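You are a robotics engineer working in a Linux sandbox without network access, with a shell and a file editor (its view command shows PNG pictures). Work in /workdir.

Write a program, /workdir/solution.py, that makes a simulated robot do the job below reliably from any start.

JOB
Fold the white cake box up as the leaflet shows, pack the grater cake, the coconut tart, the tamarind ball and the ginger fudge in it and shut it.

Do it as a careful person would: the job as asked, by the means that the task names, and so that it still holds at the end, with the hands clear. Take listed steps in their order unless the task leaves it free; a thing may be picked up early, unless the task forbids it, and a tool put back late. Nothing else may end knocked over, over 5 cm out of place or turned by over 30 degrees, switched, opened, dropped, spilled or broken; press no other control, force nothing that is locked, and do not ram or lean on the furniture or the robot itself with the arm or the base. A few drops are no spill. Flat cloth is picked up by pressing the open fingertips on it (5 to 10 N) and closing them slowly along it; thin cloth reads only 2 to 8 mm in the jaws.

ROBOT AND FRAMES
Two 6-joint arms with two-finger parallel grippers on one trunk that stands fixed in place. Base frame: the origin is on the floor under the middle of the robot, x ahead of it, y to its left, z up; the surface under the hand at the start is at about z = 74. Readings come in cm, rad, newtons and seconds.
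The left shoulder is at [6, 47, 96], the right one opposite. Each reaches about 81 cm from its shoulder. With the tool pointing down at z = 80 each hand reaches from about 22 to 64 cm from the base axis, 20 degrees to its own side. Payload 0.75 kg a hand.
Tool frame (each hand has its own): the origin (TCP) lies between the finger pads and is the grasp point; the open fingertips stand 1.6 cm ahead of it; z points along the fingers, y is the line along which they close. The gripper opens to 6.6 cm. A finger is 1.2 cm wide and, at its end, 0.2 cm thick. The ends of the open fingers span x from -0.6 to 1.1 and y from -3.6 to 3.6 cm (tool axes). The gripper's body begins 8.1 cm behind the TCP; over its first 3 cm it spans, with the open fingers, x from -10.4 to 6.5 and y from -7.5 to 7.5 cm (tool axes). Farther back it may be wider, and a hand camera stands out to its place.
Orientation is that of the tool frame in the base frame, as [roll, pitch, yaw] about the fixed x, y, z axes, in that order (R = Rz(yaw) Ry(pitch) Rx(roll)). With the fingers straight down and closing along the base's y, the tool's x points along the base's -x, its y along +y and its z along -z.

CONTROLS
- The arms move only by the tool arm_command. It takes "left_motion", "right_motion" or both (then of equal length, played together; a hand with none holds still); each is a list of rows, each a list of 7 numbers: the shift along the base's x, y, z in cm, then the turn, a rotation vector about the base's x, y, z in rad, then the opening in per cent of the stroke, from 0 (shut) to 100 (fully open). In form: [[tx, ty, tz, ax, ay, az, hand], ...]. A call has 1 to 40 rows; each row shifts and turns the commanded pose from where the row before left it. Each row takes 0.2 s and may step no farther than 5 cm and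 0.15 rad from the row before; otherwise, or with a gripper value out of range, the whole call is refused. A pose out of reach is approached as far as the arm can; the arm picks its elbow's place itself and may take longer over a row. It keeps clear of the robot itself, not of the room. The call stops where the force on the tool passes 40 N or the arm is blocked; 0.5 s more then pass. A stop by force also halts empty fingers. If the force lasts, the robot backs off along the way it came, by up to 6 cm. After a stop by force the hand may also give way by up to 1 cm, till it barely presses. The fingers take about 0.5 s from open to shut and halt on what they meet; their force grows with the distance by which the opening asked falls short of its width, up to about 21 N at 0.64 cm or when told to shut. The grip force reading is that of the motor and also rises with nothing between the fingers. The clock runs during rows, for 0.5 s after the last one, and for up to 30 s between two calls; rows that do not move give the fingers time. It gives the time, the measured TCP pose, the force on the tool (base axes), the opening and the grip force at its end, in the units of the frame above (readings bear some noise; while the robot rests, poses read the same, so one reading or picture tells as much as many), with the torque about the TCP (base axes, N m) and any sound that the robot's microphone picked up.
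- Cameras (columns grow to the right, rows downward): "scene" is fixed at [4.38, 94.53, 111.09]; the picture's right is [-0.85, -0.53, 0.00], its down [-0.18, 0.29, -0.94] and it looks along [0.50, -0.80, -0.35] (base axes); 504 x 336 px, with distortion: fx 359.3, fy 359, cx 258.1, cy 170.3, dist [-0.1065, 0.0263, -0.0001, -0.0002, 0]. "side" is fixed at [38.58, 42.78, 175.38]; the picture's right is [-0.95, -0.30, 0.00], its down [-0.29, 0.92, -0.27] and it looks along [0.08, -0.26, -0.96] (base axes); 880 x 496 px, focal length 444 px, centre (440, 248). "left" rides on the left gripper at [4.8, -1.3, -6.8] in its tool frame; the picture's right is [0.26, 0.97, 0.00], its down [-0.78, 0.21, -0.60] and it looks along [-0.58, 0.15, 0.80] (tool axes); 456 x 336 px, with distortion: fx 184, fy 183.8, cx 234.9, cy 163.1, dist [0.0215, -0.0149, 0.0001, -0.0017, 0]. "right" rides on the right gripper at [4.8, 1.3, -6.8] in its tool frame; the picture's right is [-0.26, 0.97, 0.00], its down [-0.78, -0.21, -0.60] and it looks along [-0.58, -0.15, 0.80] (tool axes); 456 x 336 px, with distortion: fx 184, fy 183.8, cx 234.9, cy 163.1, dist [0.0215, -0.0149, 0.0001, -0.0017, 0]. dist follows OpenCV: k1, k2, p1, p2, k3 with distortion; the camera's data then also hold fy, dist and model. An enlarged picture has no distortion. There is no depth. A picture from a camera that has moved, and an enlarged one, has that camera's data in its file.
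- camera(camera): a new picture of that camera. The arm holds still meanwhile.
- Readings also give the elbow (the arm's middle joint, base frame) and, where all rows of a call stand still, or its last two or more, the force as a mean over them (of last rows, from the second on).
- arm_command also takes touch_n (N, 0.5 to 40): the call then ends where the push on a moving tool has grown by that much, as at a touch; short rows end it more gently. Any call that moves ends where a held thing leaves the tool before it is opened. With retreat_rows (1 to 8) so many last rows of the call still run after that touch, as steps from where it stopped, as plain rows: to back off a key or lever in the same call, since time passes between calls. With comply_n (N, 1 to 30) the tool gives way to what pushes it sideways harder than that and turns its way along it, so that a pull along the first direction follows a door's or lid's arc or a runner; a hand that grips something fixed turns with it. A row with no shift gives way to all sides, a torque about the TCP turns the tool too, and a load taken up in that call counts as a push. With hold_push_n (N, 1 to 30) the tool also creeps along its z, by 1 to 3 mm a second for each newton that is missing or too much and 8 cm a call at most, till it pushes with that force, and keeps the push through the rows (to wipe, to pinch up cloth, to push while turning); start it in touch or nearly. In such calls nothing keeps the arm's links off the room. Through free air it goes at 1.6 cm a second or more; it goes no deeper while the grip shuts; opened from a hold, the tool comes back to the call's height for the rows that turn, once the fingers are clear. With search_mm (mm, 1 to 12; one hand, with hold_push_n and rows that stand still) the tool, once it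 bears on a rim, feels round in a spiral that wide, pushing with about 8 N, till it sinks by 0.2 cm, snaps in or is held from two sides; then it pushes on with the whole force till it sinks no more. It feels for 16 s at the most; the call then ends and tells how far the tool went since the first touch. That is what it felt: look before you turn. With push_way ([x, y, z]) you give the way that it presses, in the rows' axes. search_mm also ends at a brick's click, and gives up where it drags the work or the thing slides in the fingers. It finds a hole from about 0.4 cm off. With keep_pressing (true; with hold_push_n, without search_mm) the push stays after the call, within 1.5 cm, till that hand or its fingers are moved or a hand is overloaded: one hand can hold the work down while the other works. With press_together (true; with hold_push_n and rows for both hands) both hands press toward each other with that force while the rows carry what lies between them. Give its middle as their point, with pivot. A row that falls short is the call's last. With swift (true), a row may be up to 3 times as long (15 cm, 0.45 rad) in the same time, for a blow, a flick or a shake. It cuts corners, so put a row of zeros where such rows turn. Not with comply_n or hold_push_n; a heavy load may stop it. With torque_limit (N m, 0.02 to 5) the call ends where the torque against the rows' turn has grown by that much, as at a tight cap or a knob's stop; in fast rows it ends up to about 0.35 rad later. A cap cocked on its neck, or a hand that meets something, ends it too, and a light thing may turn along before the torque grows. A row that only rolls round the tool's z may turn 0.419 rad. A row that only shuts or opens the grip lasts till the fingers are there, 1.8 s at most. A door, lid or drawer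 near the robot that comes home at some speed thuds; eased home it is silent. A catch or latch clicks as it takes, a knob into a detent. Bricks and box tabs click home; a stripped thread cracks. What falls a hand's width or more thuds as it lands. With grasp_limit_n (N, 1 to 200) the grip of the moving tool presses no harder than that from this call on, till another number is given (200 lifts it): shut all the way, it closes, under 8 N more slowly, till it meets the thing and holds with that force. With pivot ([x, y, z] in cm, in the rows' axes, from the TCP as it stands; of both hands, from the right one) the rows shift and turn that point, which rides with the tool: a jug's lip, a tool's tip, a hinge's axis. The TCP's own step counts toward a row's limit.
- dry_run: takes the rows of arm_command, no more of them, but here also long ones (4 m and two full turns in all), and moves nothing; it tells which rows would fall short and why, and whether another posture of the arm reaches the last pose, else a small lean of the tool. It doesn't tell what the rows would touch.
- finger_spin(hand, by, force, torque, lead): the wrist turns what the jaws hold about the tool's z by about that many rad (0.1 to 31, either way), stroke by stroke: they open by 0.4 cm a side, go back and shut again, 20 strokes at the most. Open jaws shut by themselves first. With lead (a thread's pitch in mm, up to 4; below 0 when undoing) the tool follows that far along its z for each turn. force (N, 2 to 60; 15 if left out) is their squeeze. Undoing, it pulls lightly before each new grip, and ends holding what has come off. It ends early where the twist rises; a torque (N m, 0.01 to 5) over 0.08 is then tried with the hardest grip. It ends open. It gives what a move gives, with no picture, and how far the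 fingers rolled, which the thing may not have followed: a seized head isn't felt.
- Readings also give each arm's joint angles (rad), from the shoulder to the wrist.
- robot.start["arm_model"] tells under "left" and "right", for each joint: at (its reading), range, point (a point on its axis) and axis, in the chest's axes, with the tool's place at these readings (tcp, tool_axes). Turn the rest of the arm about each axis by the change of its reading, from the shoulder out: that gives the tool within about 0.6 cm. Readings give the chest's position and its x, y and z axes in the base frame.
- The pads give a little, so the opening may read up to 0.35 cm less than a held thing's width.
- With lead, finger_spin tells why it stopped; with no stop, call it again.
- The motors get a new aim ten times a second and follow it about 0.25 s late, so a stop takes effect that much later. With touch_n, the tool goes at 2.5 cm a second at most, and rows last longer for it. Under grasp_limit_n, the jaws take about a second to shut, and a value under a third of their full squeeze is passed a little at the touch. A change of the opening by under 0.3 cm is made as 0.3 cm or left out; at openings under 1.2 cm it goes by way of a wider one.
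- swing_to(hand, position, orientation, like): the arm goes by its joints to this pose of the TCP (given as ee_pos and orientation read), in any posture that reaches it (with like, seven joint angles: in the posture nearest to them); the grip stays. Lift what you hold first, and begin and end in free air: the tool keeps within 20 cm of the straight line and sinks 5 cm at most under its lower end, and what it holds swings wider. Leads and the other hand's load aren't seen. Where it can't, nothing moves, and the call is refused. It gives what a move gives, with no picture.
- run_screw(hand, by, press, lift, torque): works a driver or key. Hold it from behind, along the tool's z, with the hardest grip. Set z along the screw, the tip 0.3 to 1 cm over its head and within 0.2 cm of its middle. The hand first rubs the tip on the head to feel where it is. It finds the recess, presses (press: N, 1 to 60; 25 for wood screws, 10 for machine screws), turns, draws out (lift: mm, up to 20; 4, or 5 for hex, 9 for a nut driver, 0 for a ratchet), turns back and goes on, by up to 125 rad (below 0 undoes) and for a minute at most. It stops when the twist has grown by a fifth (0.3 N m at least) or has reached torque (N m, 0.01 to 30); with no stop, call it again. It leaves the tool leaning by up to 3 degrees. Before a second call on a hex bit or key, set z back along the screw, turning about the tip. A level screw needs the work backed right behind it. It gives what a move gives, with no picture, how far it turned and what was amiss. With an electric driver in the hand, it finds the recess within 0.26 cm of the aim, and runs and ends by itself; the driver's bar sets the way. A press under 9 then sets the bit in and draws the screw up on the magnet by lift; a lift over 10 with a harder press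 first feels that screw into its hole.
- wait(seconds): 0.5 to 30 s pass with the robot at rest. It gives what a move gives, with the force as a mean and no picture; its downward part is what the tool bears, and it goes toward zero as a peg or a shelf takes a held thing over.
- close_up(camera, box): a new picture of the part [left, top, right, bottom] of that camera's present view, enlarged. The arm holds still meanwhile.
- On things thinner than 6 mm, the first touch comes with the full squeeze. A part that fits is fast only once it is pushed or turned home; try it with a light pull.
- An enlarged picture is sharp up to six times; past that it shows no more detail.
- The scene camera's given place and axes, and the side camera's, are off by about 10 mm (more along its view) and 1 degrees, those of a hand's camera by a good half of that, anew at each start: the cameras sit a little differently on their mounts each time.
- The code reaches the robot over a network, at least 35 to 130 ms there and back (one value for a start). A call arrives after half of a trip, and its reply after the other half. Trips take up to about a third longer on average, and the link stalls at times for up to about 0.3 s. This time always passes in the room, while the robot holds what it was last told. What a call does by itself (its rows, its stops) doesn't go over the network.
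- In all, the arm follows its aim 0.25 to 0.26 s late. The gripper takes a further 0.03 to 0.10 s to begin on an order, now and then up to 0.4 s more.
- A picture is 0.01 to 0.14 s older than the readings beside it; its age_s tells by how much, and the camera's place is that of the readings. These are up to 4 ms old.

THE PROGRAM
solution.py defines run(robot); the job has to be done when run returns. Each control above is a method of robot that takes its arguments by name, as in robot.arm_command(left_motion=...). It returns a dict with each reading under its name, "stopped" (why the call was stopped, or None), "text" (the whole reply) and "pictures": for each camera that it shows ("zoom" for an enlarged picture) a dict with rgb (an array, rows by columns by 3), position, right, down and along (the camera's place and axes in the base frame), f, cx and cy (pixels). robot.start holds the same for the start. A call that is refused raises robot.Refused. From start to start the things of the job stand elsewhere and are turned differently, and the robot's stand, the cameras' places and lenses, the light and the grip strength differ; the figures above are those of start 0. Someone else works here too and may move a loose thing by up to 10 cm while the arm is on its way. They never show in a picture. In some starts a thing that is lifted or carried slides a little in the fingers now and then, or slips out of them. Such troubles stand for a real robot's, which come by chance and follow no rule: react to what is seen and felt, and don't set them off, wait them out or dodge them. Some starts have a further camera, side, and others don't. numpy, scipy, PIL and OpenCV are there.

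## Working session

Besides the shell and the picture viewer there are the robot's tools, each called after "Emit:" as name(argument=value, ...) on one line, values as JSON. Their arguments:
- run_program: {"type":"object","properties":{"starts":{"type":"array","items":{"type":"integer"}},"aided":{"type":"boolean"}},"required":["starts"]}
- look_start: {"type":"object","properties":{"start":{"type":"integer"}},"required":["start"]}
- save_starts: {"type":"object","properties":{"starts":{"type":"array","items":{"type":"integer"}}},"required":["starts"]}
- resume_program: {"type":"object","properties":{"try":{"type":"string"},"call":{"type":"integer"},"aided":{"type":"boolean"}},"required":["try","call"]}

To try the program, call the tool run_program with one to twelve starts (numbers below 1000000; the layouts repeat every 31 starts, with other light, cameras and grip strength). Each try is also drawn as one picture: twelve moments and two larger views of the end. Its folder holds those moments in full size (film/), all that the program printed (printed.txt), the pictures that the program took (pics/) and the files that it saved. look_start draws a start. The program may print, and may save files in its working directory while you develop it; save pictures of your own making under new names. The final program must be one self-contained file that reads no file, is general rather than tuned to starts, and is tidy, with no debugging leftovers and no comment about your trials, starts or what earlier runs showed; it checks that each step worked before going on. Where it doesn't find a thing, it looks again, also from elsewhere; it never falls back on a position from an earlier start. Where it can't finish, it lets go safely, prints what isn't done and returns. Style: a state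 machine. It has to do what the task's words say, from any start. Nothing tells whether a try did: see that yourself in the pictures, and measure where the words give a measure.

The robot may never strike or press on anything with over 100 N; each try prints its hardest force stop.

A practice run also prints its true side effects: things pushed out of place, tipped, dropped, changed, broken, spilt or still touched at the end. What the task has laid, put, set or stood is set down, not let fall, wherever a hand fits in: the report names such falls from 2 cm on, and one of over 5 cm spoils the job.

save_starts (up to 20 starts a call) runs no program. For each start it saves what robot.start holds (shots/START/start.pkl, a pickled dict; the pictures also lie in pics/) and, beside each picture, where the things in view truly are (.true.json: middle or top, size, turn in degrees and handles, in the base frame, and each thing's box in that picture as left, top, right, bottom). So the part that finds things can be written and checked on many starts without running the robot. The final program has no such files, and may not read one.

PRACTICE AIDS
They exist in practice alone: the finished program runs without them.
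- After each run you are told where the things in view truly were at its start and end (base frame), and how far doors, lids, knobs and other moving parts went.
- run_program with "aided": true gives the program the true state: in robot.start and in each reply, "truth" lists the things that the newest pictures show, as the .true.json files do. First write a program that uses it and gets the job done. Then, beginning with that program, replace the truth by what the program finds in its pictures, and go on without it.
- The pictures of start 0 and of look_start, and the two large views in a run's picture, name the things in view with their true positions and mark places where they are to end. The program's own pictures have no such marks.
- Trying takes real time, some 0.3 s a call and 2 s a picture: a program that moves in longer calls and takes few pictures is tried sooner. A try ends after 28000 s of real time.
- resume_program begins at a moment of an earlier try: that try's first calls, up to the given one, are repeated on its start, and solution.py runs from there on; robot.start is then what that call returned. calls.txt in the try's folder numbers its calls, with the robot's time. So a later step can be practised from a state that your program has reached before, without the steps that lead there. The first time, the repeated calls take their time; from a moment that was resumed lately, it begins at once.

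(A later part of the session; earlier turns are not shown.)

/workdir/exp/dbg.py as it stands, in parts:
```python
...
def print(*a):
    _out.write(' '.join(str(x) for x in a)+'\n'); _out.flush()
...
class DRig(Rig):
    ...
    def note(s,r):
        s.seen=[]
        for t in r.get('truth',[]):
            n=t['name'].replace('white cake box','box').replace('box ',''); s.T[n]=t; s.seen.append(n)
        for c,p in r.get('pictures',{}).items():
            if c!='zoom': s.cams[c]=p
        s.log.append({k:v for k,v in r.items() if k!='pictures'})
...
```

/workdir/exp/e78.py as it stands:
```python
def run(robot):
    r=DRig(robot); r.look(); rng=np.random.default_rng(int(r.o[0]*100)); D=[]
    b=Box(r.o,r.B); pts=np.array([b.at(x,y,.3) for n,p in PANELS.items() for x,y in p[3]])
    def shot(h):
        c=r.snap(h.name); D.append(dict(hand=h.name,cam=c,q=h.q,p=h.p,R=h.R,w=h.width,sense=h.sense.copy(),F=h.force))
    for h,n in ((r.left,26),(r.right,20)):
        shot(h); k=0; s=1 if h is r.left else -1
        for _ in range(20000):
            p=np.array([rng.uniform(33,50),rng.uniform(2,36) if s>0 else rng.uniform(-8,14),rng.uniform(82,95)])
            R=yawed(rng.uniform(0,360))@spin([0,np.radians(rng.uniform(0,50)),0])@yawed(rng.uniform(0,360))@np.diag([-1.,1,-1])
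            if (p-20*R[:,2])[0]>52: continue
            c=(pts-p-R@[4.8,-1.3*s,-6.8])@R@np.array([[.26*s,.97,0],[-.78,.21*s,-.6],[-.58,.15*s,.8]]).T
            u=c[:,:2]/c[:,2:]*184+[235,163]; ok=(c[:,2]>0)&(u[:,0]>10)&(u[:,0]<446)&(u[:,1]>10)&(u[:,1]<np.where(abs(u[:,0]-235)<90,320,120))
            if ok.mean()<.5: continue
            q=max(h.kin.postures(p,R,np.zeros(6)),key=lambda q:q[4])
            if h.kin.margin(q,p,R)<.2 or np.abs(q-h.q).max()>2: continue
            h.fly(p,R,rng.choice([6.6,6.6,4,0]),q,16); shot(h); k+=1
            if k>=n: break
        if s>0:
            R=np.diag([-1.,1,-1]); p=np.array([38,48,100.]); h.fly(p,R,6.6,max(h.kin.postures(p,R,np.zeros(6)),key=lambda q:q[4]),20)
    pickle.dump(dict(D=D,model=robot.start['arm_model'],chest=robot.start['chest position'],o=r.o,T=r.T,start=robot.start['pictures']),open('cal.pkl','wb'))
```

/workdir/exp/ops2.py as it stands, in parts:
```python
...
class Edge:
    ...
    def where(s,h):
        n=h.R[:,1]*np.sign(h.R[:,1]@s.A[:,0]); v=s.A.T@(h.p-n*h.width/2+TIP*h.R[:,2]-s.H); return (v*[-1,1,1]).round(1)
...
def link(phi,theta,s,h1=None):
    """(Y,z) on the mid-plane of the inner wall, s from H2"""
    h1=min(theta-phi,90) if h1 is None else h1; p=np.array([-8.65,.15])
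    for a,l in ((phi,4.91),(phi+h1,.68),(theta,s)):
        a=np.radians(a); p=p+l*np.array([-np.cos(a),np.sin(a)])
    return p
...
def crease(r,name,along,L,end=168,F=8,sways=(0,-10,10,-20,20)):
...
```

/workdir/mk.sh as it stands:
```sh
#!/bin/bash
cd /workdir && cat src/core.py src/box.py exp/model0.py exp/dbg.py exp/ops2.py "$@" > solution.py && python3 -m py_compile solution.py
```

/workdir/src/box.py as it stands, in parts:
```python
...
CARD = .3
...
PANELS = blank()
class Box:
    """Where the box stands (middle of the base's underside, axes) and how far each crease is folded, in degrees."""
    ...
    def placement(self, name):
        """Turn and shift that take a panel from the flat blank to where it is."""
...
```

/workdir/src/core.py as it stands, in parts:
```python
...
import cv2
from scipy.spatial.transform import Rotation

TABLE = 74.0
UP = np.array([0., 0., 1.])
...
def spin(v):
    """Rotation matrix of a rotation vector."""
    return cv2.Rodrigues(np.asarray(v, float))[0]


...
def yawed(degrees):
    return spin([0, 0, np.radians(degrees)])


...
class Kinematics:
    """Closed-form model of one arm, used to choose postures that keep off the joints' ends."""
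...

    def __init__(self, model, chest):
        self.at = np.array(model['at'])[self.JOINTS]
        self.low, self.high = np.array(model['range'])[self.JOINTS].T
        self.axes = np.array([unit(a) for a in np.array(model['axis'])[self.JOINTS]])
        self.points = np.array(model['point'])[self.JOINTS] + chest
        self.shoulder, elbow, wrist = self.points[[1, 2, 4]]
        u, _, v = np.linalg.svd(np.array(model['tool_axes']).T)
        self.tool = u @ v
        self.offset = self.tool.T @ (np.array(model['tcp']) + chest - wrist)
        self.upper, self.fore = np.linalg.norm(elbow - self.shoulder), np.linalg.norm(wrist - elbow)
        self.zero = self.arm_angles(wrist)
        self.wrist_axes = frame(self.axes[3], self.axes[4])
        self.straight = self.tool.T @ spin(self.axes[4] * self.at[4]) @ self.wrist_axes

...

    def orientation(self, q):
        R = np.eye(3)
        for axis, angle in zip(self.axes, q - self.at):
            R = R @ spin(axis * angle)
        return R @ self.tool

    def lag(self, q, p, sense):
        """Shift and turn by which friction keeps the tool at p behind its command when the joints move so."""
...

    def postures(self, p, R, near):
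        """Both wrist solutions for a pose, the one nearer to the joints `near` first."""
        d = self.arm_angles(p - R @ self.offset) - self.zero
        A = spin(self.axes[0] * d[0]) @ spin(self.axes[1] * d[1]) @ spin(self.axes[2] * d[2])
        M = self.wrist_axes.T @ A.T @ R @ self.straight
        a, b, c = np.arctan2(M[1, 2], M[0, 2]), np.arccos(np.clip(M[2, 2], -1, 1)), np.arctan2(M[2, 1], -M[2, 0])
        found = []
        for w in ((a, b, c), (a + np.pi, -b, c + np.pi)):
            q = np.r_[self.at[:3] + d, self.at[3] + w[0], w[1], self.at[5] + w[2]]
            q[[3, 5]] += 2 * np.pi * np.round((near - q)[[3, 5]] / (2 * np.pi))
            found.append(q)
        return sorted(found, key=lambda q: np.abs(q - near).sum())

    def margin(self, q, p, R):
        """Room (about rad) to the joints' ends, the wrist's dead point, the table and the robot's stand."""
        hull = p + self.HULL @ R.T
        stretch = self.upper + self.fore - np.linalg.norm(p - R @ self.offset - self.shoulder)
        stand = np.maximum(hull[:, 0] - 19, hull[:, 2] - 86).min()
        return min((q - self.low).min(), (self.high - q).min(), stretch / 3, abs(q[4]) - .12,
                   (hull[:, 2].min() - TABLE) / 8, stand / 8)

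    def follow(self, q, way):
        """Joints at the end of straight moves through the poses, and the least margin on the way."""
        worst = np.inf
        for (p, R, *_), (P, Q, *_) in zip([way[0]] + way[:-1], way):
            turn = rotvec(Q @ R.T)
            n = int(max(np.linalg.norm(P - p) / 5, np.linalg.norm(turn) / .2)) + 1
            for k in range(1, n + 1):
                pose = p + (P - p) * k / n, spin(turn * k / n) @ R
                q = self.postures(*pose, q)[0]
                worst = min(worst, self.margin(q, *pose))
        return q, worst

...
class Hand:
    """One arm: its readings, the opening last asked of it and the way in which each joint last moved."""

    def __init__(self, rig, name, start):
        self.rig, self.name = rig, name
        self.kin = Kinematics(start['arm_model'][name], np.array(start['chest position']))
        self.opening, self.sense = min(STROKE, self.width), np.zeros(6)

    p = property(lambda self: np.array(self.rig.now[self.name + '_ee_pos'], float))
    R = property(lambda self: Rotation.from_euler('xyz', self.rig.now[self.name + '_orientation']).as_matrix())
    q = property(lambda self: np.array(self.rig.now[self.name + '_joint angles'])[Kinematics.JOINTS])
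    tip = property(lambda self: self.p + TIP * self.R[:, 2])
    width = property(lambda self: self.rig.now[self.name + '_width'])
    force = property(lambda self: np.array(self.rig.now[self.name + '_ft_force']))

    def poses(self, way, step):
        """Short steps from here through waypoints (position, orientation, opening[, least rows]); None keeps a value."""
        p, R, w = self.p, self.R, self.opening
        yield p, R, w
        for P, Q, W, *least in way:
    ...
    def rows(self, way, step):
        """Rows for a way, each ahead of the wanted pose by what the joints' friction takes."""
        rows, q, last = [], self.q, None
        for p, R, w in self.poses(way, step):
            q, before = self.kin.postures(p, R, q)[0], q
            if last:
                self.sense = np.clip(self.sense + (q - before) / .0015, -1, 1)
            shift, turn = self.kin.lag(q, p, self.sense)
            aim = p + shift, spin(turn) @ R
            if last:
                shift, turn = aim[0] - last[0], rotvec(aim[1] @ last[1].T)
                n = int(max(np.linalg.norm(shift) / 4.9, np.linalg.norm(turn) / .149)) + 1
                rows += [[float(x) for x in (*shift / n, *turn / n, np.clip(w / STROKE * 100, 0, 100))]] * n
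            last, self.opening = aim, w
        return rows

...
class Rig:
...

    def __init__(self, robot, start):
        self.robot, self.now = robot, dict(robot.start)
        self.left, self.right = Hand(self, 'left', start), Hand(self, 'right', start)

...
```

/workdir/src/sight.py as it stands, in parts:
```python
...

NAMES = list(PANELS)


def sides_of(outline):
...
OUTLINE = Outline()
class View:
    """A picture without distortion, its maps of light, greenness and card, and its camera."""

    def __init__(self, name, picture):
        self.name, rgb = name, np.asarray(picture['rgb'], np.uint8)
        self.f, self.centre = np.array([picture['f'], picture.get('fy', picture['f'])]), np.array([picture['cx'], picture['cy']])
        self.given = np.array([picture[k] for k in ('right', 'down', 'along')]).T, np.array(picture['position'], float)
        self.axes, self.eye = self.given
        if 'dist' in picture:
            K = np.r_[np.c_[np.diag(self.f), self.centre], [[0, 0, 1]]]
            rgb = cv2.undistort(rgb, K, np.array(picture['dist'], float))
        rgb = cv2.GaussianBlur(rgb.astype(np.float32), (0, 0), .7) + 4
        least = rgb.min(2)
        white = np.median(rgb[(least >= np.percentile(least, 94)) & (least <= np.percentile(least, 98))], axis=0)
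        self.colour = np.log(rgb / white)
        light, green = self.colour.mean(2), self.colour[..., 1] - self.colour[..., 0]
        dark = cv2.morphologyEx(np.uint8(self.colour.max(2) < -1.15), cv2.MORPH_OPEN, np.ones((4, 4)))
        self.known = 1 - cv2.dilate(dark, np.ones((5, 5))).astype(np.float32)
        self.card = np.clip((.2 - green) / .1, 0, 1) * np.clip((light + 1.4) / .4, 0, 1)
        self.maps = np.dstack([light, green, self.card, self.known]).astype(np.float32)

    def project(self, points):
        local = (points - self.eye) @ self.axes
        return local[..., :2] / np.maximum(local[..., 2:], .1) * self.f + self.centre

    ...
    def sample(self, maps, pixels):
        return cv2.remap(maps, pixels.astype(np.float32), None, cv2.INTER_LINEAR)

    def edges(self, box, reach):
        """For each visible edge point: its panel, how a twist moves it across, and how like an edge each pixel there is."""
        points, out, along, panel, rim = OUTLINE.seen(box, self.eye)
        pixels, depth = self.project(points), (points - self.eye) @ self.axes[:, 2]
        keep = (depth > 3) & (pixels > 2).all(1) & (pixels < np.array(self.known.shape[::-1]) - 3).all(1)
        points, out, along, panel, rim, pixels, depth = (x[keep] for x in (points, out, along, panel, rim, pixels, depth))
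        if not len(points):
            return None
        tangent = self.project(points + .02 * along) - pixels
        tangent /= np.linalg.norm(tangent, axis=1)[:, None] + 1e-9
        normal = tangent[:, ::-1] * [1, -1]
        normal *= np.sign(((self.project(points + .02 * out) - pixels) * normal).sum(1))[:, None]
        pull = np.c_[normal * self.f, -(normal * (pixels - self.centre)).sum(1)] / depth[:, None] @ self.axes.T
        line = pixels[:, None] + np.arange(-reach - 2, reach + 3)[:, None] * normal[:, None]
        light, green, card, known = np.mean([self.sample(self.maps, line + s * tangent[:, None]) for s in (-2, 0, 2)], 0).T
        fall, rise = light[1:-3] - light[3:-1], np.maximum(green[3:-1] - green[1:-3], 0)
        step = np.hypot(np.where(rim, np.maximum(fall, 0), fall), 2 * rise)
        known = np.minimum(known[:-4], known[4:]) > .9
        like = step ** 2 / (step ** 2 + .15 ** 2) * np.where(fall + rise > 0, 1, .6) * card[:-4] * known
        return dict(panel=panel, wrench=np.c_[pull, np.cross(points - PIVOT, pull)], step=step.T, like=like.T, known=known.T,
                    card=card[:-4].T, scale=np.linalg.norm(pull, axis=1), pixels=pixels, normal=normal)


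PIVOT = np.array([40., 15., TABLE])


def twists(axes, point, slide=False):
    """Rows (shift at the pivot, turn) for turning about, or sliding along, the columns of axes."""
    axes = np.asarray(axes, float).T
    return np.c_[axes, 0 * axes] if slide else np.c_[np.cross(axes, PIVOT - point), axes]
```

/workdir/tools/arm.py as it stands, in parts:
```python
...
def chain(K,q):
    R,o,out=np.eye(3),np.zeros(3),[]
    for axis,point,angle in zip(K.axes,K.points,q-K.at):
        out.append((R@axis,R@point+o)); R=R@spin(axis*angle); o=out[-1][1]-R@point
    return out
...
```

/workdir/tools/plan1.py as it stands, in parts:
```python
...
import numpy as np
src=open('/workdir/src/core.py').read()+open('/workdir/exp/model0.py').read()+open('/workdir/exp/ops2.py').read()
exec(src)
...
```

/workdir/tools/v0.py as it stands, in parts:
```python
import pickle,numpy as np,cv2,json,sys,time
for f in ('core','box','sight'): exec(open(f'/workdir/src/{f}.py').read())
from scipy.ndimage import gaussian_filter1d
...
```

View /workdir/view/a.png

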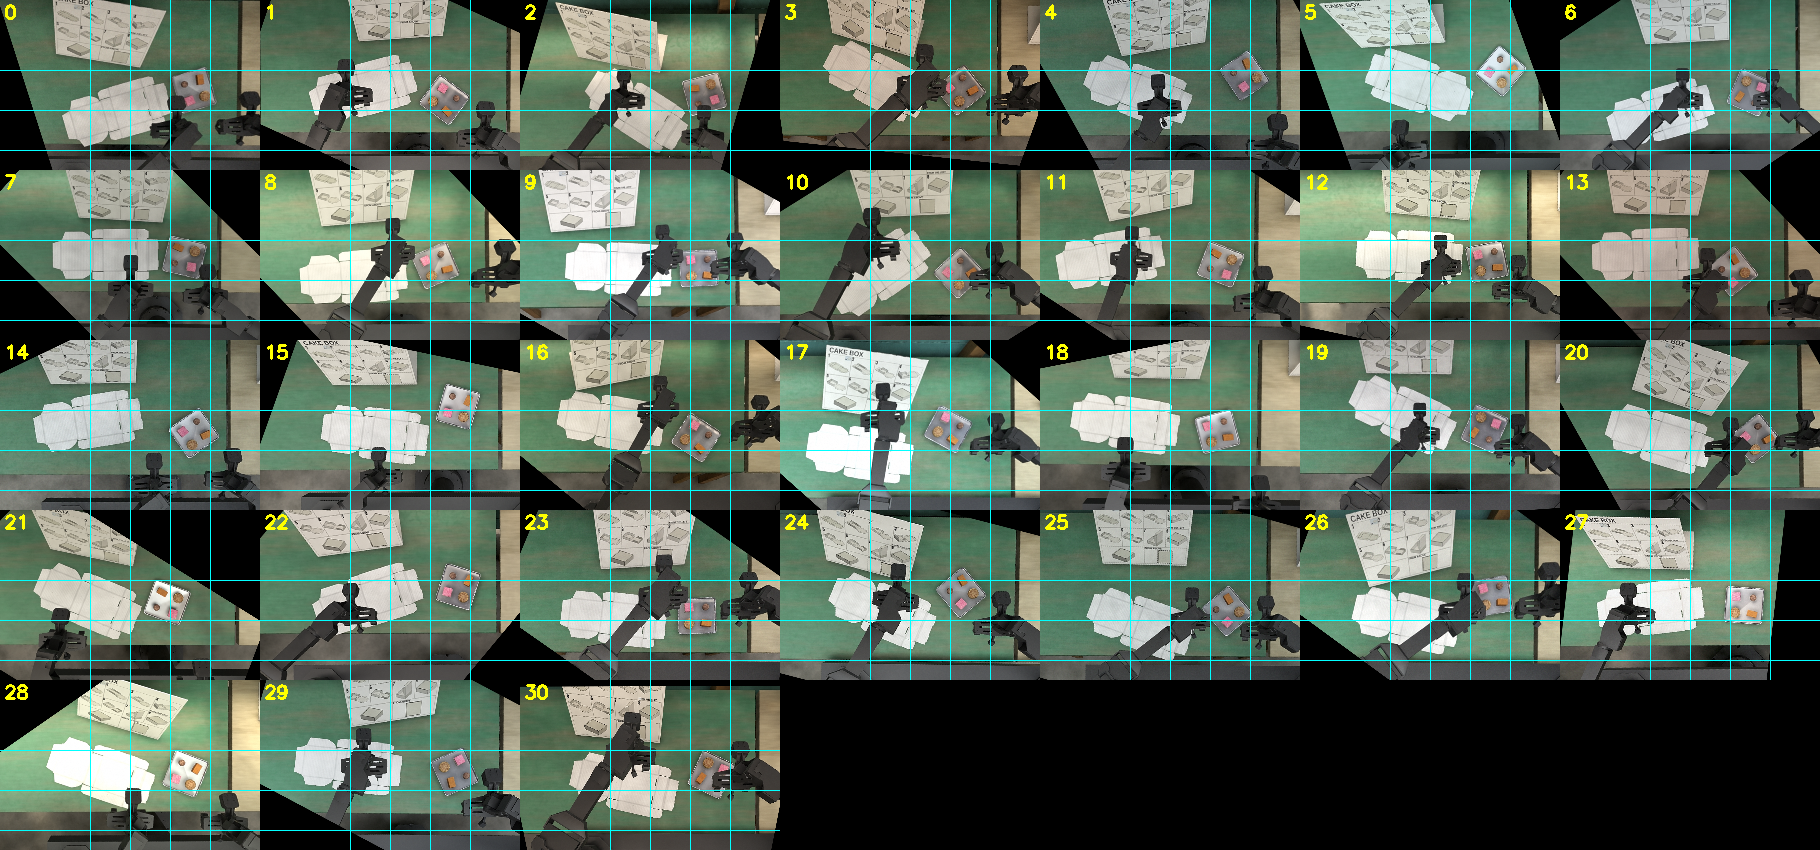

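```bash
cd /workdir; python3 - <<'E'
s=open('src/core.py').read()
a=s.index('    def orientation(self, q):'); b=s.index('    def postures(')
s=s[:a]+'''    def chain(self, q):
        """Axis and point of each joint at the angles q, and the turn and shift of the last link."""
        R, origin, joints = np.eye(3), np.zeros(3), []
        for axis, point, angle in zip(self.axes, self.points, q - self.at):
            joints.append((R @ axis, R @ point + origin))
            R = R @ spin(axis * angle)
            origin = joints[-1][1] - R @ point
        return joints, R, origin

    def orientation(self, q):
        return self.chain(q)[1] @ self.tool

    def displaced(self, q, change, p, R):
        """Where a pose that rides on the hand goes when the joints change from q."""
        (_, A, a), (_, B, b) = self.chain(q), self.chain(q + change)
        return B @ A.T @ (p - a) + b, B @ A.T @ R

    def command(self, q, p, R, sense):
        """The pose to ask for so that the tool truly rests at (p, R), given the joints' errors and friction."""
        lever = np.linalg.norm((p - R @ self.offset - self.shoulder)[:2]) / 45
        return self.displaced(q, self.FRICTION * [1, lever, 1, 1, 1, 1] * sense - self.errors, p, R)

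'''+s[b:]
s=s.replace('''    def __init__(self, model, chest):
''','''    def __init__(self, model, chest, room):
        self.room, self.errors = room, np.zeros(6)
''')
a=s.index('    def margin(self, q, p, R):'); b=s.index('    def follow(')
s=s[:a]+'''    def margin(self, q, p, R):
        """Room (about rad) to the joints' ends, the wrist's dead point and what stands around."""
        q, stretch = q - self.errors, self.upper + self.fore - np.linalg.norm(p - R @ self.offset - self.shoulder)
        return min((q - self.low).min(), (self.high - q).min(), stretch / 3, abs(q[4]) - .12,
                   self.room.clearance(p + self.HULL @ R.T) / 8)

'''+s[b:]
s=s.replace("np.array(start['chest position']))","np.array(start['chest position']), rig.room)")
a=s.index('    p = property('); b=s.index('    tip = property(')
s=s[:a]+'''    @property
    def pose(self):
        """Where the tool truly is."""
        p, angles = (np.array(self.rig.now[self.name + key], float) for key in ('_ee_pos', '_orientation'))
        return self.kin.displaced(self.joints, self.kin.errors, p, Rotation.from_euler('xyz', angles).as_matrix())

    p = property(lambda self: self.pose[0])
    R = property(lambda self: self.pose[1])
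    joints = property(lambda self: np.array(self.rig.now[self.name + '_joint angles'])[Kinematics.JOINTS])
    q = property(lambda self: self.joints + self.kin.errors)
'''+s[b:]
s=s.replace('''            shift, turn = self.kin.lag(q, p, self.sense)
            aim = p + shift, spin(turn) @ R
''','''            aim = self.kin.command(q, p, R, self.sense)
''')
s=s.replace('''    def __init__(self, robot, start):
        self.robot, self.now = robot, dict(robot.start)
''','''    def __init__(self, robot, start):
        self.robot, self.now, self.room = robot, dict(robot.start), Room()
''')
import shutil; shutil.copy('src/core.py','exp/core_old.py')
open('src/core.py','w').write(s)
E
cat >> src/sight.py <<'E'


class Tracker:
    """Least-squares estimate, with its covariance, of the box and of the errors of cameras and joints."""
    CAMERA = {'scene': 0, 'side': 6, 'left': 12, 'right': 18}
    ARM = {'left': 24, 'right': 30}
    POSE, FOLD, SIZE = 36, 41, 41 + len(NAMES)
    WEIGHT = .25

    def __init__(self, arms):
        self.arms, self.errors, self.box = arms, np.zeros(self.POSE), None
        fixed, mount, joints = [1.] * 3 + [.016] * 3, [.45] * 3 + [.008] * 3, [.02, .012, .014, .04, .03, .03]
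        self.P = np.diag(np.square(2 * fixed + 2 * mount + 2 * joints + [0.] * (self.SIZE - self.POSE)))

    def loosen(self, index, sigma, anew):
        if anew:
            self.P[index], self.P[:, index] = 0, 0
        self.P[index, index] += np.square(sigma)

    def expect(self, box=None, slide=.3, turn=1., lift=0., bend=1., folds=()):
        """Tell how far the box may be from where it is thought to be; folds: name -> (angle, doubt), in degrees."""
        box = box or self.box
        if not lift:
            box = Box(np.r_[box.origin[:2], TABLE], yawed(box.yaw), box.folds)
        self.box = Box(box.origin, box.axes, {**box.folds, **{name: angle for name, (angle, _) in dict(folds).items()}})
        tilt = max(lift / 12, .006)
        self.loosen(self.POSE + np.array([0, 1, 5]), [slide, slide, np.radians(turn)], False)
        self.loosen(self.POSE + np.array([2, 3, 4]), [max(lift, .03), tilt, tilt], True)
        self.loosen(np.arange(self.FOLD + 1, self.SIZE), np.radians(bend), False)
        for name, (_, doubt) in dict(folds).items():
            self.loosen(self.FOLD + NAMES.index(name), np.radians(doubt), True)

    def doubt(self, name):
        k = self.FOLD + NAMES.index(name)
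        return np.degrees(np.sqrt(self.P[k, k]))

    def aim(self, view, errors=None, own=0):
        """Put a view's camera where it truly is."""
        errors = self.errors if errors is None else errors
        axes, eye = view.given
        if view.name in self.ARM:
            eye, axes = self.arms[view.name].displaced(view.joints, errors[self.ARM[view.name]:][:6], eye, axes)
        error = errors[self.CAMERA[view.name]:][:6] + own
        view.eye, view.axes = eye + axes @ error[:3], axes @ spin(error[3:])
        return view

    def state(self, x, views):
        """The box for the corrections x; the views' cameras are set to match."""
        for k, view in enumerate(views):
            self.aim(view, self.errors + x[:self.POSE], x[self.SIZE + 6 * k:][:6])
        folds = {name: self.box.folds[name] + np.degrees(x[self.FOLD + k]) for k, name in enumerate(NAMES) if k}
        return Box(self.box.origin + x[self.POSE:][:3], spin(x[self.POSE + 3:][:3]) @ self.box.axes, folds)

    def measure(self, x, views, reach):
        """Edge candidates of all views, and how each correction moves the model's edges across them."""
        box, moves = self.state(x, views), np.zeros((len(NAMES), len(x), 6))
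        moves[0, self.POSE:][:6] = twists(np.eye(3), box.origin, True)
        for k, name in list(enumerate(NAMES))[1:]:
            point, axes = box.crease(name)
            moves[k] = moves[NAMES.index(PANELS[name][0])]
            moves[k, self.FOLD + k] = twists(axes[:, 1:2], point + axes[:, 2] * CARD / 2)
        found = []
        for k, view in enumerate(views):
            edges, camera = view.edges(box, reach), np.zeros((len(x), 6))
            if edges:
                camera[self.CAMERA[view.name]:][:6] = camera[self.SIZE + 6 * k:][:6] = twists(view.axes, view.eye, True)
                if view.name in self.ARM:
                    joints = self.arms[view.name].chain(view.joints)[0]
                    camera[self.ARM[view.name]:][:6] = [twists(axis[:, None], point)[0] for axis, point in joints]
                J = np.einsum('ndk,nk->nd', (moves - camera)[edges.panel], edges.wrench)
                found.append((J, *edges.peaks(), np.hypot(.7, .06 * edges.scale)))
        return [np.concatenate(part) for part in zip(*found)] if found else None

    def anneal(self, x, views, information, window, stages):
        """Draw the model onto the nearest edges through ever narrower windows."""
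        H = information
        for reach, widths in stages:
            measured = self.measure(x, views, reach)
            if not measured:
                break
            J, strength, place, least = measured
            spread, step = np.sqrt(((J @ window) * J).sum(1)), np.zeros(len(x))
            for width in widths:
                s = np.clip(width * spread, least, reach / 2.5)
                near = strength ** 2 * np.exp(-.5 * ((place - (J @ step)[:, None]) / s[:, None]) ** 2)
                total = near.sum(1) + 1e-9
                weight = self.WEIGHT * total / (total + .15) / s ** 2
                H = information + J.T @ (J * weight[:, None])
                step = np.linalg.solve(H, J.T @ (weight * (near * place).sum(1) / total) - information @ x)
            x = x + step
        return x, H

    def scan(self, x, views, k, sigma):
        """Try one crease at all likely angles."""
        angle, x = np.radians(self.box.folds[NAMES[k - self.FOLD]]), x.copy()
        tries = np.arange(max(-3 * sigma, -.15 - angle), min(3 * sigma, 3. - angle), .06)
        scores = []
        for x[k] in tries:
            box = self.state(x, views)
            scores.append(self.WEIGHT * sum(view.evidence(box)[0] for view in views) - .5 * (x[k] / sigma) ** 2)
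        x[k] = tries[np.argmax(scores)]
        return x

    def fit(self, views, start=None):
        """Corrections, their information, the evidence for them and the share of edges found."""
        own = [([.1] * 3 + [.004] * 3) if view.name in self.ARM else ([.05] * 3 + [.0005] * 3) for view in views]
        prior = block_diag(self.P, np.diag(np.square(own).ravel())) + 1e-9 * np.eye(self.SIZE + 6 * len(views))
        x, window = np.zeros(len(prior)), prior.copy()
        if start is not None:
            pose = self.POSE + np.array([0, 1, 5])
            x[pose] = start
            prior[pose, pose] += np.square(start)
        information, sigma = np.linalg.inv(prior), np.sqrt(np.diag(prior))
        wide = [k for k in range(self.FOLD + 1, self.SIZE) if sigma[k] > .1]
        for _ in range(2):
            x, _ = self.anneal(x, views, information, window, ((36, (1.2, 1.2, 1, .8, .6)), (18, (.5, .4, .3, .2, .15))))
            if not wide:
                break
            for k in wide:
                x = self.scan(x, views, k, sigma[k])
                window[k], window[:, k], window[k, k] = 0, 0, .04 ** 2
        x, H = self.anneal(x, views, information, window, ((8, (.2, .15, .1, .05)), (6, (0, 0, 0))))
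        box = self.state(x, views)
        score, found, seen = np.sum([view.evidence(box) for view in views], 0)
        return score, found / (seen + 10), x, H

    def accept(self, views, x, H):
        self.box, self.errors = self.state(x, views), self.errors + x[:self.POSE]
        self.P = np.linalg.inv(H)[:self.SIZE, :self.SIZE]
        for name, k in self.ARM.items():
            self.arms[name].errors = self.errors[k:k + 6]

    def search(self, views, box, radius, turn, step=1.):
        """The shift and turn on the table at which the box's silhouette best parts card from table, and its score."""
        steps = np.arange(-radius, radius + .1, step)
        shifts = np.stack(np.meshgrid(steps, steps, 0.), -1).reshape(-1, 1, 3)
        turns = np.radians(np.arange(-turn, turn + .1, 3 * step))
        score = np.zeros((len(turns), len(shifts)))
        for view in views:
            points, signs = self.aim(view).silhouette(box)
            for k, angle in enumerate(turns if len(points) else ()):
                placed = (points - box.origin) @ spin(UP * angle).T + box.origin + shifts
                score[k] += view.sample(view.contrast, view.project(placed)) @ signs
        k, n = np.unravel_index(score.argmax(), score.shape)
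        return score[k, n], np.r_[shifts[n, 0, :2], turns[k]]

    def update(self, views):
        """Fit the pictures, searching wider if the box is not where it was thought; False if it is not found."""
        best = self.fit(views)
        if best[1] < .8:
            start = self.search(views, self.box, 12, 30)[1]
            best = max(best, self.fit(views, start), key=lambda result: result[0])
        self.share = best[1]
        if best[1] > .55:
            self.accept(views, *best[2:])
        return best[1] > .55

    def find_blank(self, views):
        """Find the flat blank anywhere on the table."""
        found = []
        for yaw in range(0, 360, 60):
            box = Box([46, 25, TABLE], yawed(yaw))
            score, (x, y, turn) = self.search(views, box, 26, 30, 2)
            found.append((score, Box(box.origin + [x, y, 0], yawed(yaw + np.degrees(turn)))))
        self.expect(max(found, key=lambda f: f[0])[1], 1.5, 4, bend=0)
        return self.update(views)
E
python3 - <<'E'
s=open('/workdir/src/sight.py').read()
a=s.index('    def edges(self, box, reach):'); b=s.index('class Tracker:')
s=s[:a]+'''    def edges(self, box, reach):
        points, out, along, panel, rim = OUTLINE.seen(box, self.eye)
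        pixels = self.project(points)
        keep = ((points - self.eye) @ self.axes[:, 2] > 3) & (pixels > 2).all(1) & (pixels < self.size - 3).all(1)
        return Edges(self, reach, *(x[keep] for x in (points, out, along, panel, rim))) if keep.any() else None

    def evidence(self, box):
        """How much the picture speaks for the box's edges, how many of them it shows and how many it should."""
        edges = self.edges(box, 2)
        if not edges:
            return np.zeros(3)
        known, like = edges.known[:, 2], (edges.like * [.6, 1, 1, 1, .6]).max(1)
        odds = np.where(edges.rim, .25 + 2.2 * like, .6 + 1.8 * like) * (.2 + .8 * edges.card[:, 1:4].max(1))
        return np.array([np.log(odds[known]).sum(), (like[known] > .25).sum(), known.sum()])

    def cover(self, box):
        mask = np.zeros(self.size[::-1], np.uint8)
        for name, (*_, outline) in PANELS.items():
            R, t = box.placement(name)
            corners = np.c_[outline, np.full(len(outline), CARD)] @ R.T + t
            if ((corners - self.eye) @ self.axes[:, 2]).min() > 1:
                cv2.fillConvexPoly(mask, self.project(corners).round().astype(np.int32), 1)
        return mask

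    def silhouette(self, box):
        """Points just inside and just outside the box's silhouette, with +1 and -1."""
        points, out = (x[::2] for x in OUTLINE.seen(box, self.eye)[:2])
        border = self.sample(self.cover(box), self.project(points + 1.2 * out)[None])[0] == 0 if len(points) else []
        points, out = points[border], out[border]
        return np.r_[points - out, points + 1.2 * out], np.repeat([1., -1.], len(points))


class Edges:
    """The picture along short lines across the model's visible edges."""

    def __init__(self, view, reach, points, out, along, panel, rim):
        pixels, depth = view.project(points), (points - view.eye) @ view.axes[:, 2]
        tangent = view.project(points + .02 * along) - pixels
        tangent /= np.linalg.norm(tangent, axis=1)[:, None] + 1e-9
        normal = tangent[:, ::-1] * [1, -1]
        normal *= np.sign(((view.project(points + .02 * out) - pixels) * normal).sum(1))[:, None]
        pull = np.c_[normal * view.f, -(normal * (pixels - view.centre)).sum(1)] / depth[:, None] @ view.axes.T
        self.pixels, self.panel, self.rim = pixels, panel, rim
        self.wrench, self.scale = np.c_[pull, np.cross(points - PIVOT, pull)], np.linalg.norm(pull, axis=1)
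        line = pixels[:, None] + np.arange(-reach - 2, reach + 3)[:, None] * normal[:, None]
        light, green, card, known = np.mean([view.sample(view.maps, line + s * tangent[:, None]) for s in (-2, 0, 2)], 0).T
        fall, rise = light[1:-3] - light[3:-1], np.maximum(green[3:-1] - green[1:-3], 0)
        self.step = np.hypot(np.where(rim, np.maximum(fall, 0), fall), 2 * rise).T
        self.known, self.card = np.minimum(known[:-4], known[4:]).T > .9, card[:-4].T
        self.like = self.step ** 2 / (self.step ** 2 + .15 ** 2) * np.where(fall + rise > 0, 1, .6).T * self.card * self.known

    def peaks(self):
        """Strength and exact place of the edges met along each line."""
        before, here, after = self.step[:, :-2], self.step[:, 1:-1], self.step[:, 2:]
        offset = np.clip(.5 * (before - after) / np.minimum(before + after - 2 * here, -1e-6), -.5, .5)
        n = here.shape[1] // 2
        return self.like[:, 1:-1] * ((here >= before) & (here > after)), np.arange(-n, n + 1) + offset


def twists(axes, point, slide=False):
    """Rows (shift at the pivot, turn) for turning about the columns of axes, after those for sliding along them."""
    axes = axes.T
    turns = np.c_[np.cross(axes, PIVOT - point), axes]
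    return np.r_[np.c_[axes, 0 * axes], turns] if slide else turns


'''+s[b:]
s=s.replace("NAMES = list(PANELS)\n","NAMES = list(PANELS)\nPIVOT = np.array([40., 15., TABLE])\n")
s=s.replace("    def __init__(self, name, picture):\n        self.name, rgb = name, np.asarray(picture['rgb'], np.uint8)\n","    def __init__(self, name, picture, joints=None):\n        self.name, self.joints, rgb = name, joints, np.asarray(picture['rgb'], np.uint8)\n        self.size = np.array(rgb.shape[1::-1])\n")
s=s.replace("self.known]).astype(np.float32)\n","self.known]).astype(np.float32)\n        self.contrast = ((2 * self.card - 1) * self.known).astype(np.float32)\n")
open('/workdir/src/sight.py','w').write(s)
c=open('/workdir/src/core.py').read().replace("from scipy.spatial","from scipy.linalg import block_diag\nfrom scipy.spatial"); open('/workdir/src/core.py','w').write(c)
E
cat > src/room.py <<'E'


class Room:
    def clearance(self, points):
        return min(points[:, 2].min() - TABLE, np.maximum(points[:, 0] - 19, points[:, 2] - 86).min())
E
cat > tools/v1.py <<'E'
import pickle,numpy as np,cv2,json,sys,time
for f in ('core','box','sight','room'): exec(compile(open(f'/workdir/src/{f}.py').read(),f'/workdir/src/{f}.py','exec'))
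np.set_printoptions(precision=2,suppress=True,linewidth=200)
def draw(v,rgb,box,k=1):
    im=cv2.resize(rgb[...,::-1],None,fx=k,fy=k,interpolation=cv2.INTER_CUBIC); e=v.edges(box,2)
    if e is None: return im
    for p,l,kn in zip(e.pixels,e.like[:,1:4].max(1),e.known[:,2]):
        cv2.circle(im,tuple(int(x) for x in ((p+.5)*k-.5)*8),9,(255,128,0) if not kn else (0,255,255) if l>.25 else (0,0,255),-1,cv2.LINE_AA,3)
    return im
def sheet(ims,cols,name='view/a.png',size=None):
    w,h=size or ims[0].shape[1::-1]; ims=[cv2.resize(i,(w,h),interpolation=cv2.INTER_AREA) for i in ims]; ims+=[ims[0]*0]*(-len(ims)%cols)
    cv2.imwrite('/workdir/'+name,np.vstack([np.hstack(ims[i:i+cols]) for i in range(0,len(ims),cols)]))
def shot(s):
    st=pickle.load(open(f'/workdir/shots/{s}/start.pkl','rb')); T={}
    for c in ('scene','side','left','right'): T.update({t['name'].replace('white cake ',''):t for t in json.load(open(f'/workdir/shots/{s}/pics/000_{c}.true.json'))['things']})
    tr=Tracker({h:Kinematics(st['arm_model'][h],np.array(st['chest position']),Room()) for h in ('left','right')})
    V={c:View(c,p,np.array(st[c+'_joint angles'])[Kinematics.JOINTS] if c in tr.ARM else None) for c,p in st['pictures'].items()}
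    return st,T,tr,V
E
cat > tools/t1.py <<'E'
import sys; sys.path.insert(0,'/workdir/tools')
from v1 import *
for s in range(0,40):
    o=[]
    for cams in (('scene','side','left','right'),('scene','left','right')):
        st,T,tr,V=shot(s); t0=time.time(); ok=tr.find_blank([V[c] for c in cams]); b=T['box']
        o.append('%s %.2f %s %.1f %.1fs'%(ok,tr.share,tr.box.origin[:2]-b['centre'][:2],(tr.box.yaw-b['yaw']+180)%360-180,time.time()-t0))
    print(s,*o,[round(V[c].evidence(tr.box)[1]/(V[c].evidence(tr.box)[2]+1e-3),2).item() for c in cams])
E
python3 tools/t1.py
```

```text
0 True 0.97 [-0.15 -0.34] -0.9 1.8s False 0.48 [-5.  13.2] -179.0 1.9s [0.54, 0.36, 0.59]
1 True 0.94 [-0.25  0.29] 0.4 2.0s True 0.95 [-0.65  0.23] 0.3 1.4s [0.98, 0.97, 1.0]
2 True 0.95 [0.14 0.04] 0.8 1.9s True 0.94 [0.26 0.07] 1.0 1.4s [0.92, 1.0, 1.0]
3 True 0.92 [-0.41 -0.32] -0.1 1.9s True 0.92 [-0.21 -0.22] 0.2 1.5s [0.94, 0.95, 1.0]
4 True 0.96 [-0.62 -0.3 ] -0.8 2.0s True 0.95 [-0.74 -0.49] -1.3 1.5s [0.96, 1.0, 1.0]
5 True 0.95 [ 0.24 -0.36] 0.1 2.0s True 0.91 [ 0.07 -0.18] -0.2 1.6s [0.95, 0.92, 0.0]
6 True 0.96 [-0.4   0.45] 0.0 2.0s True 0.95 [-0.13  0.24] -0.1 1.5s [0.95, 1.0, 1.0]
7 True 0.96 [-0.41 -0.  ] -0.8 2.0s True 0.94 [-0.59 -0.02] -0.8 1.4s [0.96, 0.96, 1.0]
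8 True 0.96 [0.3  0.12] -0.5 1.7s True 0.94 [0.26 0.03] -0.7 1.3s [0.95, 1.0, 1.0]
9 True 0.97 [-1.08 -0.28] 0.2 1.7s True 0.97 [-1.11 -0.38] -0.0 1.5s [0.99, 1.0, 1.0]
10 True 0.90 [-0.35 -0.81] 0.3 2.1s True 0.90 [-0.23 -0.81] 0.2 1.6s [0.86, 1.0, 1.0]
11 True 0.97 [-1.08 -0.81] 0.4 2.0s True 0.97 [-1.31 -0.97] 0.9 1.6s [0.99, 1.0, 0.97]
12 True 0.96 [-0.16 -0.19] -0.1 2.0s True 0.94 [-0.11  0.13] -0.2 1.4s [0.95, 1.0, 0.89]
13 True 0.92 [-0.17 -0.82] 0.1 2.1s True 0.88 [ 0.38 -1.09] -0.3 1.5s [0.85, 0.96, 1.0]
14 True 0.94 [-0.51 -0.33] 0.2 1.9s True 0.64 [-3.47 13.41] 175.6 2.0s [0.62, 0.71, 0.83]
15 True 0.96 [-0.29  0.31] 0.3 1.9s True 0.94 [-0.39  0.82] 0.3 1.4s [0.95, 1.0, 0.0]
16 True 0.98 [-0.44  0.43] 0.1 1.7s True 0.97 [-1.   -0.26] 0.3 1.6s [0.99, 1.0, 1.0]
17 True 0.92 [-0.59  0.35] 0.2 2.1s True 0.94 [-0.38  0.23] 0.3 1.6s [0.93, 1.0, 1.0]
18 True 0.95 [-0.64  0.24] -0.4 1.7s True 0.56 [ 1.55 14.99] 178.9 1.6s [0.63, 0.47, 0.89]
19 True 0.94 [-0.25  0.62] 0.2 1.8s True 0.91 [-0.13  0.34] 0.2 1.5s [0.88, 1.0, 1.0]
20 True 0.97 [-1.13  0.05] 0.5 2.0s True 0.96 [-1.13 -0.22] 0.5 1.6s [0.98, 0.99, 1.0]
21 True 0.98 [-0.37 -0.42] -0.4 2.0s False 0.50 [ 4.3 10.8] 178.0 2.0s [0.52, 0.35, 0.26]
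22 True 0.96 [-0.18  0.09] 0.4 2.1s True 0.94 [-0.37  0.35] 0.3 1.6s [0.98, 0.94, 0.0]
23 True 0.94 [ 0.64 -0.08] -0.7 2.1s True 0.97 [0.56 0.29] -0.7 1.3s [1.0, 1.0, 1.0]
24 True 0.94 [-0.01 -0.14] -0.2 1.7s False 0.54 [ 5.7 12.3] 178.0 2.0s [0.69, 0.31, 0.15]
25 True 0.97 [-0.17 -0.67] -0.1 2.0s True 0.97 [-0.27 -0.67] 0.2 1.5s [1.0, 1.0, 0.97]
26 True 0.96 [ 0.17 -0.13] -0.7 1.8s True 0.97 [ 0.29 -0.53] -0.8 1.2s [1.0, 0.98, 1.0]
27 True 0.94 [-0.65  0.23] 0.1 1.8s True 0.94 [-0.43  0.31] -0.2 1.7s [0.95, 1.0, 0.0]
28 False 0.44 [ 4.4 13.9] -179.0 2.7s True 0.93 [-0.    0.84] 1.0 1.5s [0.91, 1.0, 1.0]
29 True 0.95 [-0.27 -0.69] -0.2 2.2s True 0.92 [-0.27 -0.29] 0.0 1.6s [0.91, 0.98, 1.0]
30 True 0.96 [-0.7   0.02] 0.5 2.2s True 0.95 [-0.76 -0.02] 0.6 1.6s [0.96, 1.0, 1.0]
31 True 0.93 [-0.1   0.01] -0.7 2.1s True 0.91 [-0.03  0.39] -0.7 1.6s [0.89, 1.0, 1.0]
32 True 0.92 [-0.61  0.33] 0.2 2.1s False 0.44 [-3.3 12. ] -177.0 2.2s [0.41, 0.2, 0.26]
33 True 0.96 [0.34 0.63] 1.0 2.0s True 0.95 [0.4  0.59] 1.2 1.7s [0.95, 1.0, 1.0]
34 True 0.95 [-0.03  0.59] 0.1 1.7s True 0.90 [0.62 0.88] 0.8 1.2s [0.91, 0.99, 0.45]
35 True 0.94 [-0.59 -0.18] 0.4 1.6s True 0.91 [-1.21  0.12] 0.8 1.4s [0.88, 1.0, 1.0]
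36 True 0.93 [-0.57 -0.19] 0.0 2.3s True 0.92 [-0.76  0.36] 0.5 1.6s [0.96, 0.93, 1.0]
37 True 0.97 [-0.27  0.43] 0.0 2.2s False 0.34 [  5.8 -17.1] 170.0 2.0s [0.33, 0.09, 0.32]
38 True 0.94 [-0.68 -0.32] -0.4 2.0s True 0.92 [-0.73 -0.4 ] -0.5 1.6s [0.89, 0.99, 1.0]
39 True 0.95 [ 0.03 -0.42] -0.3 2.2s True 0.94 [ 0.03 -0.46] -0.3 1.6s [0.97, 0.97, 1.0]
```

```bash
cd /workdir; python3 - <<'E'
s=open('/workdir/src/sight.py').read()
a=s.index('    def find_blank')
s=s[:a]+'''    def find_blank(self, views):
        """Find the flat blank anywhere on the table."""
        guesses = []
        for yaw in range(0, 360, 60):
            box = Box([46, 25, TABLE], yawed(yaw))
            score, (x, y, turn) = self.search(views, box, 26, 30, 2)
            guesses.append((score, Box(box.origin + [x, y, 0], yawed(yaw + np.degrees(turn)))))
        self.expect(box, 1.5, 4, bend=0)
        fits = []
        for _, self.box in sorted(guesses, key=lambda guess: -guess[0])[:4]:
            fits.append((self.fit(views)[0], self.box))
        self.box = max(fits, key=lambda fit: fit[0])[1]
        return self.update(views)
'''
open('/workdir/src/sight.py','w').write(s)
E
cat > tools/t2.py <<'E'
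import sys,copy; sys.path.insert(0,'/workdir/tools')
from v1 import *
rng=np.random.default_rng(0)
def calib(s,n):
    st,T,tr,V=shot(s); tr.find_blank(list(V.values())); C=pickle.load(open(f'/workdir/runs/111_start{s}/cal.pkl','rb'))
    for h in ('left','right'):
        D=[d for d in C['D'] if d['hand']==h][1:n+1]
        for d in D:
            tr.expect(None,0.01,0.01,bend=0); ok=tr.update([View(h,d['cam'],d['q'])])
            if not ok: print('fail',tr.share)
    return st,T,tr,C
def tips(tr,C,h):
    o=[]
    for d in C['D']:
        if d['hand']==h: p,R=tr.arms[h].displaced(d['q'],tr.arms[h].errors,d['p'],d['R']); o.append(tr.box.axes.T@(p-tr.box.origin))
    return np.array(o)
if __name__=='__main__':
  for s in (0,6):
    st,T,full,C=calib(s,30); print(s,full.box.origin-T['box']['centre'],full.box.yaw,np.degrees(full.errors[24:]))
    for n in (0,2,4,6,9):
        tr=calib(s,n)[2]; print('  n',n,*[(h,np.sqrt(np.mean((tips(tr,C,h)-tips(full,C,h))**2,0))) for h in ('left','right')],tr.box.origin-T['box']['centre'])
    if s==0: pickle.dump((full.errors,full.P),open('/workdir/view/cal0.pkl','wb'))
E
python3 tools/t2.py
cat > tools/t3.py <<'E'
import sys,copy; sys.path.insert(0,'/workdir/tools')
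from v1 import *
rng=np.random.default_rng(0); st,T,tr,V=shot(0); E,P=pickle.load(open('/workdir/view/cal0.pkl','rb')); D=pickle.load(open('/workdir/runs/112_start0/cal.pkl','rb')); ims=[]
for d in D:
    T=d['T']; true=Box([*T['box']['centre'][:2],74],yawed(T['box']['yaw']),{k:T[k]['now'] for k in PANELS if k in T and 'now' in T[k]})
    for cams in (('left','scene','side'),('left','scene'),):
        tr.errors,tr.P=E.copy(),P.copy(); V=[View(c,d['cam' if c=='left' else c],d['q']) for c in cams]
        b=Box(true.origin+np.r_[rng.normal(0,.8,2),0],yawed(true.yaw+rng.normal(0,3)),true.folds); wide=('left lid wing','right lid wing','lid flap','lid','left back ear')
        tr.expect(b,1,3,bend=2,folds={k:(true.folds[k]+rng.normal(0,25 if k!='lid' else 5),35 if k!='lid' else 7) for k in wide}); t0=time.time(); ok=tr.update(V)
        print(len(cams),ok,'%.2f'%tr.share,tr.box.origin-true.origin,'%.1f'%(tr.box.yaw-true.yaw),np.array([tr.box.folds[k]-true.folds[k] for k in wide]).round(),np.array([tr.doubt(k) for k in wide]).round(),max((abs(round(tr.box.folds[k]-true.folds[k])),k) for k in NAMES if k not in wide),'%.1fs'%(time.time()-t0))
    ims.append(draw(V[0],d['cam']['rgb'],tr.box))
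ims+=[draw(V[1],d['scene']['rgb'],tr.box),draw(tr.aim(View('side',d['side'])),d['side']['rgb'],tr.box)]
sheet(ims,4); print(true.folds)
E
python3 tools/t3.py
```

```text
0 [-0.38 -0.49 -0.1 ] 16.27324688524561 [-0.53 -0.17  0.27  2.88  0.17  0.12 -0.85  0.18  0.02  1.29  2.19 -1.85]
  n 0 ('left', array([0.28, 0.27, 0.23])) ('right', array([0.77, 0.91, 0.25])) [-0.12 -0.32 -0.1 ]
  n 2 ('left', array([0.02, 0.14, 0.12])) ('right', array([0.08, 0.1 , 0.23])) [-0.4  -0.41 -0.1 ]
  n 4 ('left', array([0.02, 0.02, 0.04])) ('right', array([0.03, 0.02, 0.  ])) [-0.41 -0.49 -0.1 ]
  n 6 ('left', array([0.03, 0.06, 0.1 ])) ('right', array([0.03, 0.03, 0.02])) [-0.37 -0.54 -0.1 ]
  n 9 ('left', array([0.03, 0.1 , 0.13])) ('right', array([0.02, 0.07, 0.01])) [-0.34 -0.59 -0.1 ]
fail 0.0
fail 0.0
6 [-0.1   0.25 -0.1 ] 16.388577205644385 [ 0.86  0.14 -0.   -2.68  0.47  1.18  0.92  0.39 -0.32 -0.55 -1.99 -1.61]
  n 0 ('left', array([0.47, 0.22, 0.17])) ('right', array([0.17, 0.19, 0.27])) [-0.4   0.45 -0.1 ]
  n 2 ('left', array([0.37, 0.11, 0.13])) ('right', array([0.06, 0.26, 0.09])) [-0.2   0.58 -0.1 ]
  n 4 ('left', array([0.13, 0.07, 0.07])) ('right', array([0.02, 0.04, 0.1 ])) [-0.03  0.26 -0.1 ]
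  n 6 ('left', array([0.06, 0.06, 0.08])) ('right', array([0.02, 0.03, 0.13])) [-0.06  0.22 -0.1 ]
fail 0.0
  n 9 ('left', array([0.09, 0.02, 0.09])) ('right', array([0.04, 0.02, 0.11])) [-0.13  0.26 -0.1 ]
3 True 0.71 [-0.59 -0.14  0.01] -0.8 [  1. -17. -15.  18.   1.] [ 1. 21.  1.  2.  1.] (2, 'right back ear') 8.5s
2 True 0.86 [-0.47 -0.39 -0.  ] -0.7 [ -1. -26.   2.   5.   1.] [4. 3. 1. 1. 2.] (1, 'right back ear') 2.6s
3 True 0.89 [-0.57 -0.41  0.  ] 0.3 [ 2. -4.  1.  1. -1.] [1. 2. 1. 1. 1.] (1, 'right back ear') 4.4s
2 True 0.86 [-0.49 -0.41 -0.  ] 0.4 [ 1. -4. -2.  1.  1.] [5. 2. 2. 1. 2.] (1, 'right back ear') 3.1s
3 True 0.91 [-0.54 -0.46  0.  ] 0.0 [ 1. -1.  2.  1. -0.] [1. 1. 1. 1. 1.] (1, 'left side') 4.4s
2 True 0.84 [-0.53 -0.32 -0.  ] -0.1 [45. -5.  6.  2.  1.] [4. 2. 3. 1. 1.] (1, 'right back ear') 6.3s
3 True 0.87 [-0.56 -0.4  -0.  ] -0.6 [ 1.  2.  3.  0. -0.] [1. 2. 1. 1. 1.] (1, 'left side') 4.5s
2 True 0.82 [-0.51 -0.35 -0.  ] -0.8 [-4.  2.  4.  1.  1.] [7. 3. 3. 1. 2.] (1, 'right back ear') 3.1s
3 True 0.90 [-0.55 -0.36 -0.  ] 0.2 [1. 3. 2. 0. 0.] [1. 2. 1. 1. 2.] (1, 'right side') 4.3s
2 True 0.87 [-0.45 -0.3  -0.  ] 0.3 [-2.  3.  1.  1.  0.] [2. 2. 2. 1. 2.] (1, 'right back ear') 2.9s
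3 True 0.90 [-0.6  -0.44 -0.01] 0.1 [ 2.  3.  3.  1. -0.] [1. 3. 1. 1. 2.] (1, 'wall top') 4.7s
2 True 0.85 [-0.55 -0.42 -0.01] 0.1 [2. 2. 4. 0. 0.] [4. 3. 3. 1. 2.] (1, 'left side') 2.9s
3 True 0.87 [-0.57 -0.34 -0.  ] -0.2 [ 1.  2.  4.  0. -0.] [1. 3. 1. 1. 1.] (0, 'wall top') 4.5s
2 True 0.83 [-0.46 -0.33 -0.01] 0.1 [  1. -63.   4.   1.   0.] [2. 7. 2. 1. 2.] (1, 'right back ear') 2.9s
3 True 0.81 [-0.56 -0.45 -0.01] -0.3 [ 1.  3.  3.  1. 25.] [1. 3. 1. 1. 4.] (1, 'right side') 4.3s
2 True 0.79 [-0.48 -0.47 -0.01] -0.3 [-5.  3.  4.  0. 28.] [2. 3. 1. 1. 9.] (1, 'right side') 6.4s
3 True 0.88 [-0.59 -0.31 -0.  ] -0.3 [ 1.  3.  3. -0. -1.] [1. 2. 1. 1. 1.] (1, 'front wall') 4.4s
2 True 0.81 [-0.49 -0.18 -0.  ] -0.4 [31. -2.  7.  1.  1.] [ 6. 26.  3.  1.  2.] (1, 'right back ear') 2.9s
3 True 0.84 [-0.56 -0.38 -0.  ] -0.6 [-0.  2.  3.  1.  0.] [3. 3. 1. 1. 1.] (1, 'front wall') 4.4s
2 True 0.76 [-0.52 -0.36 -0.  ] -0.6 [-7.  3.  6.  0.  1.] [3. 3. 3. 1. 2.] (1, 'right back ear') 5.9s
{'base': 0.0, 'front wall': 89.4, 'wall top': 84.9, 'inner wall': 94.3, 'back wall': -0.9, 'lid': 7.2, 'lid flap': 100.2, 'left side': 88.9, 'left front ear': 89.6, 'left back ear': 93.4, 'left lid wing': 98.0, 'right side': 90.5, 'right front ear': 89.6, 'right back ear': 86.9, 'right lid wing': 103.4}
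```

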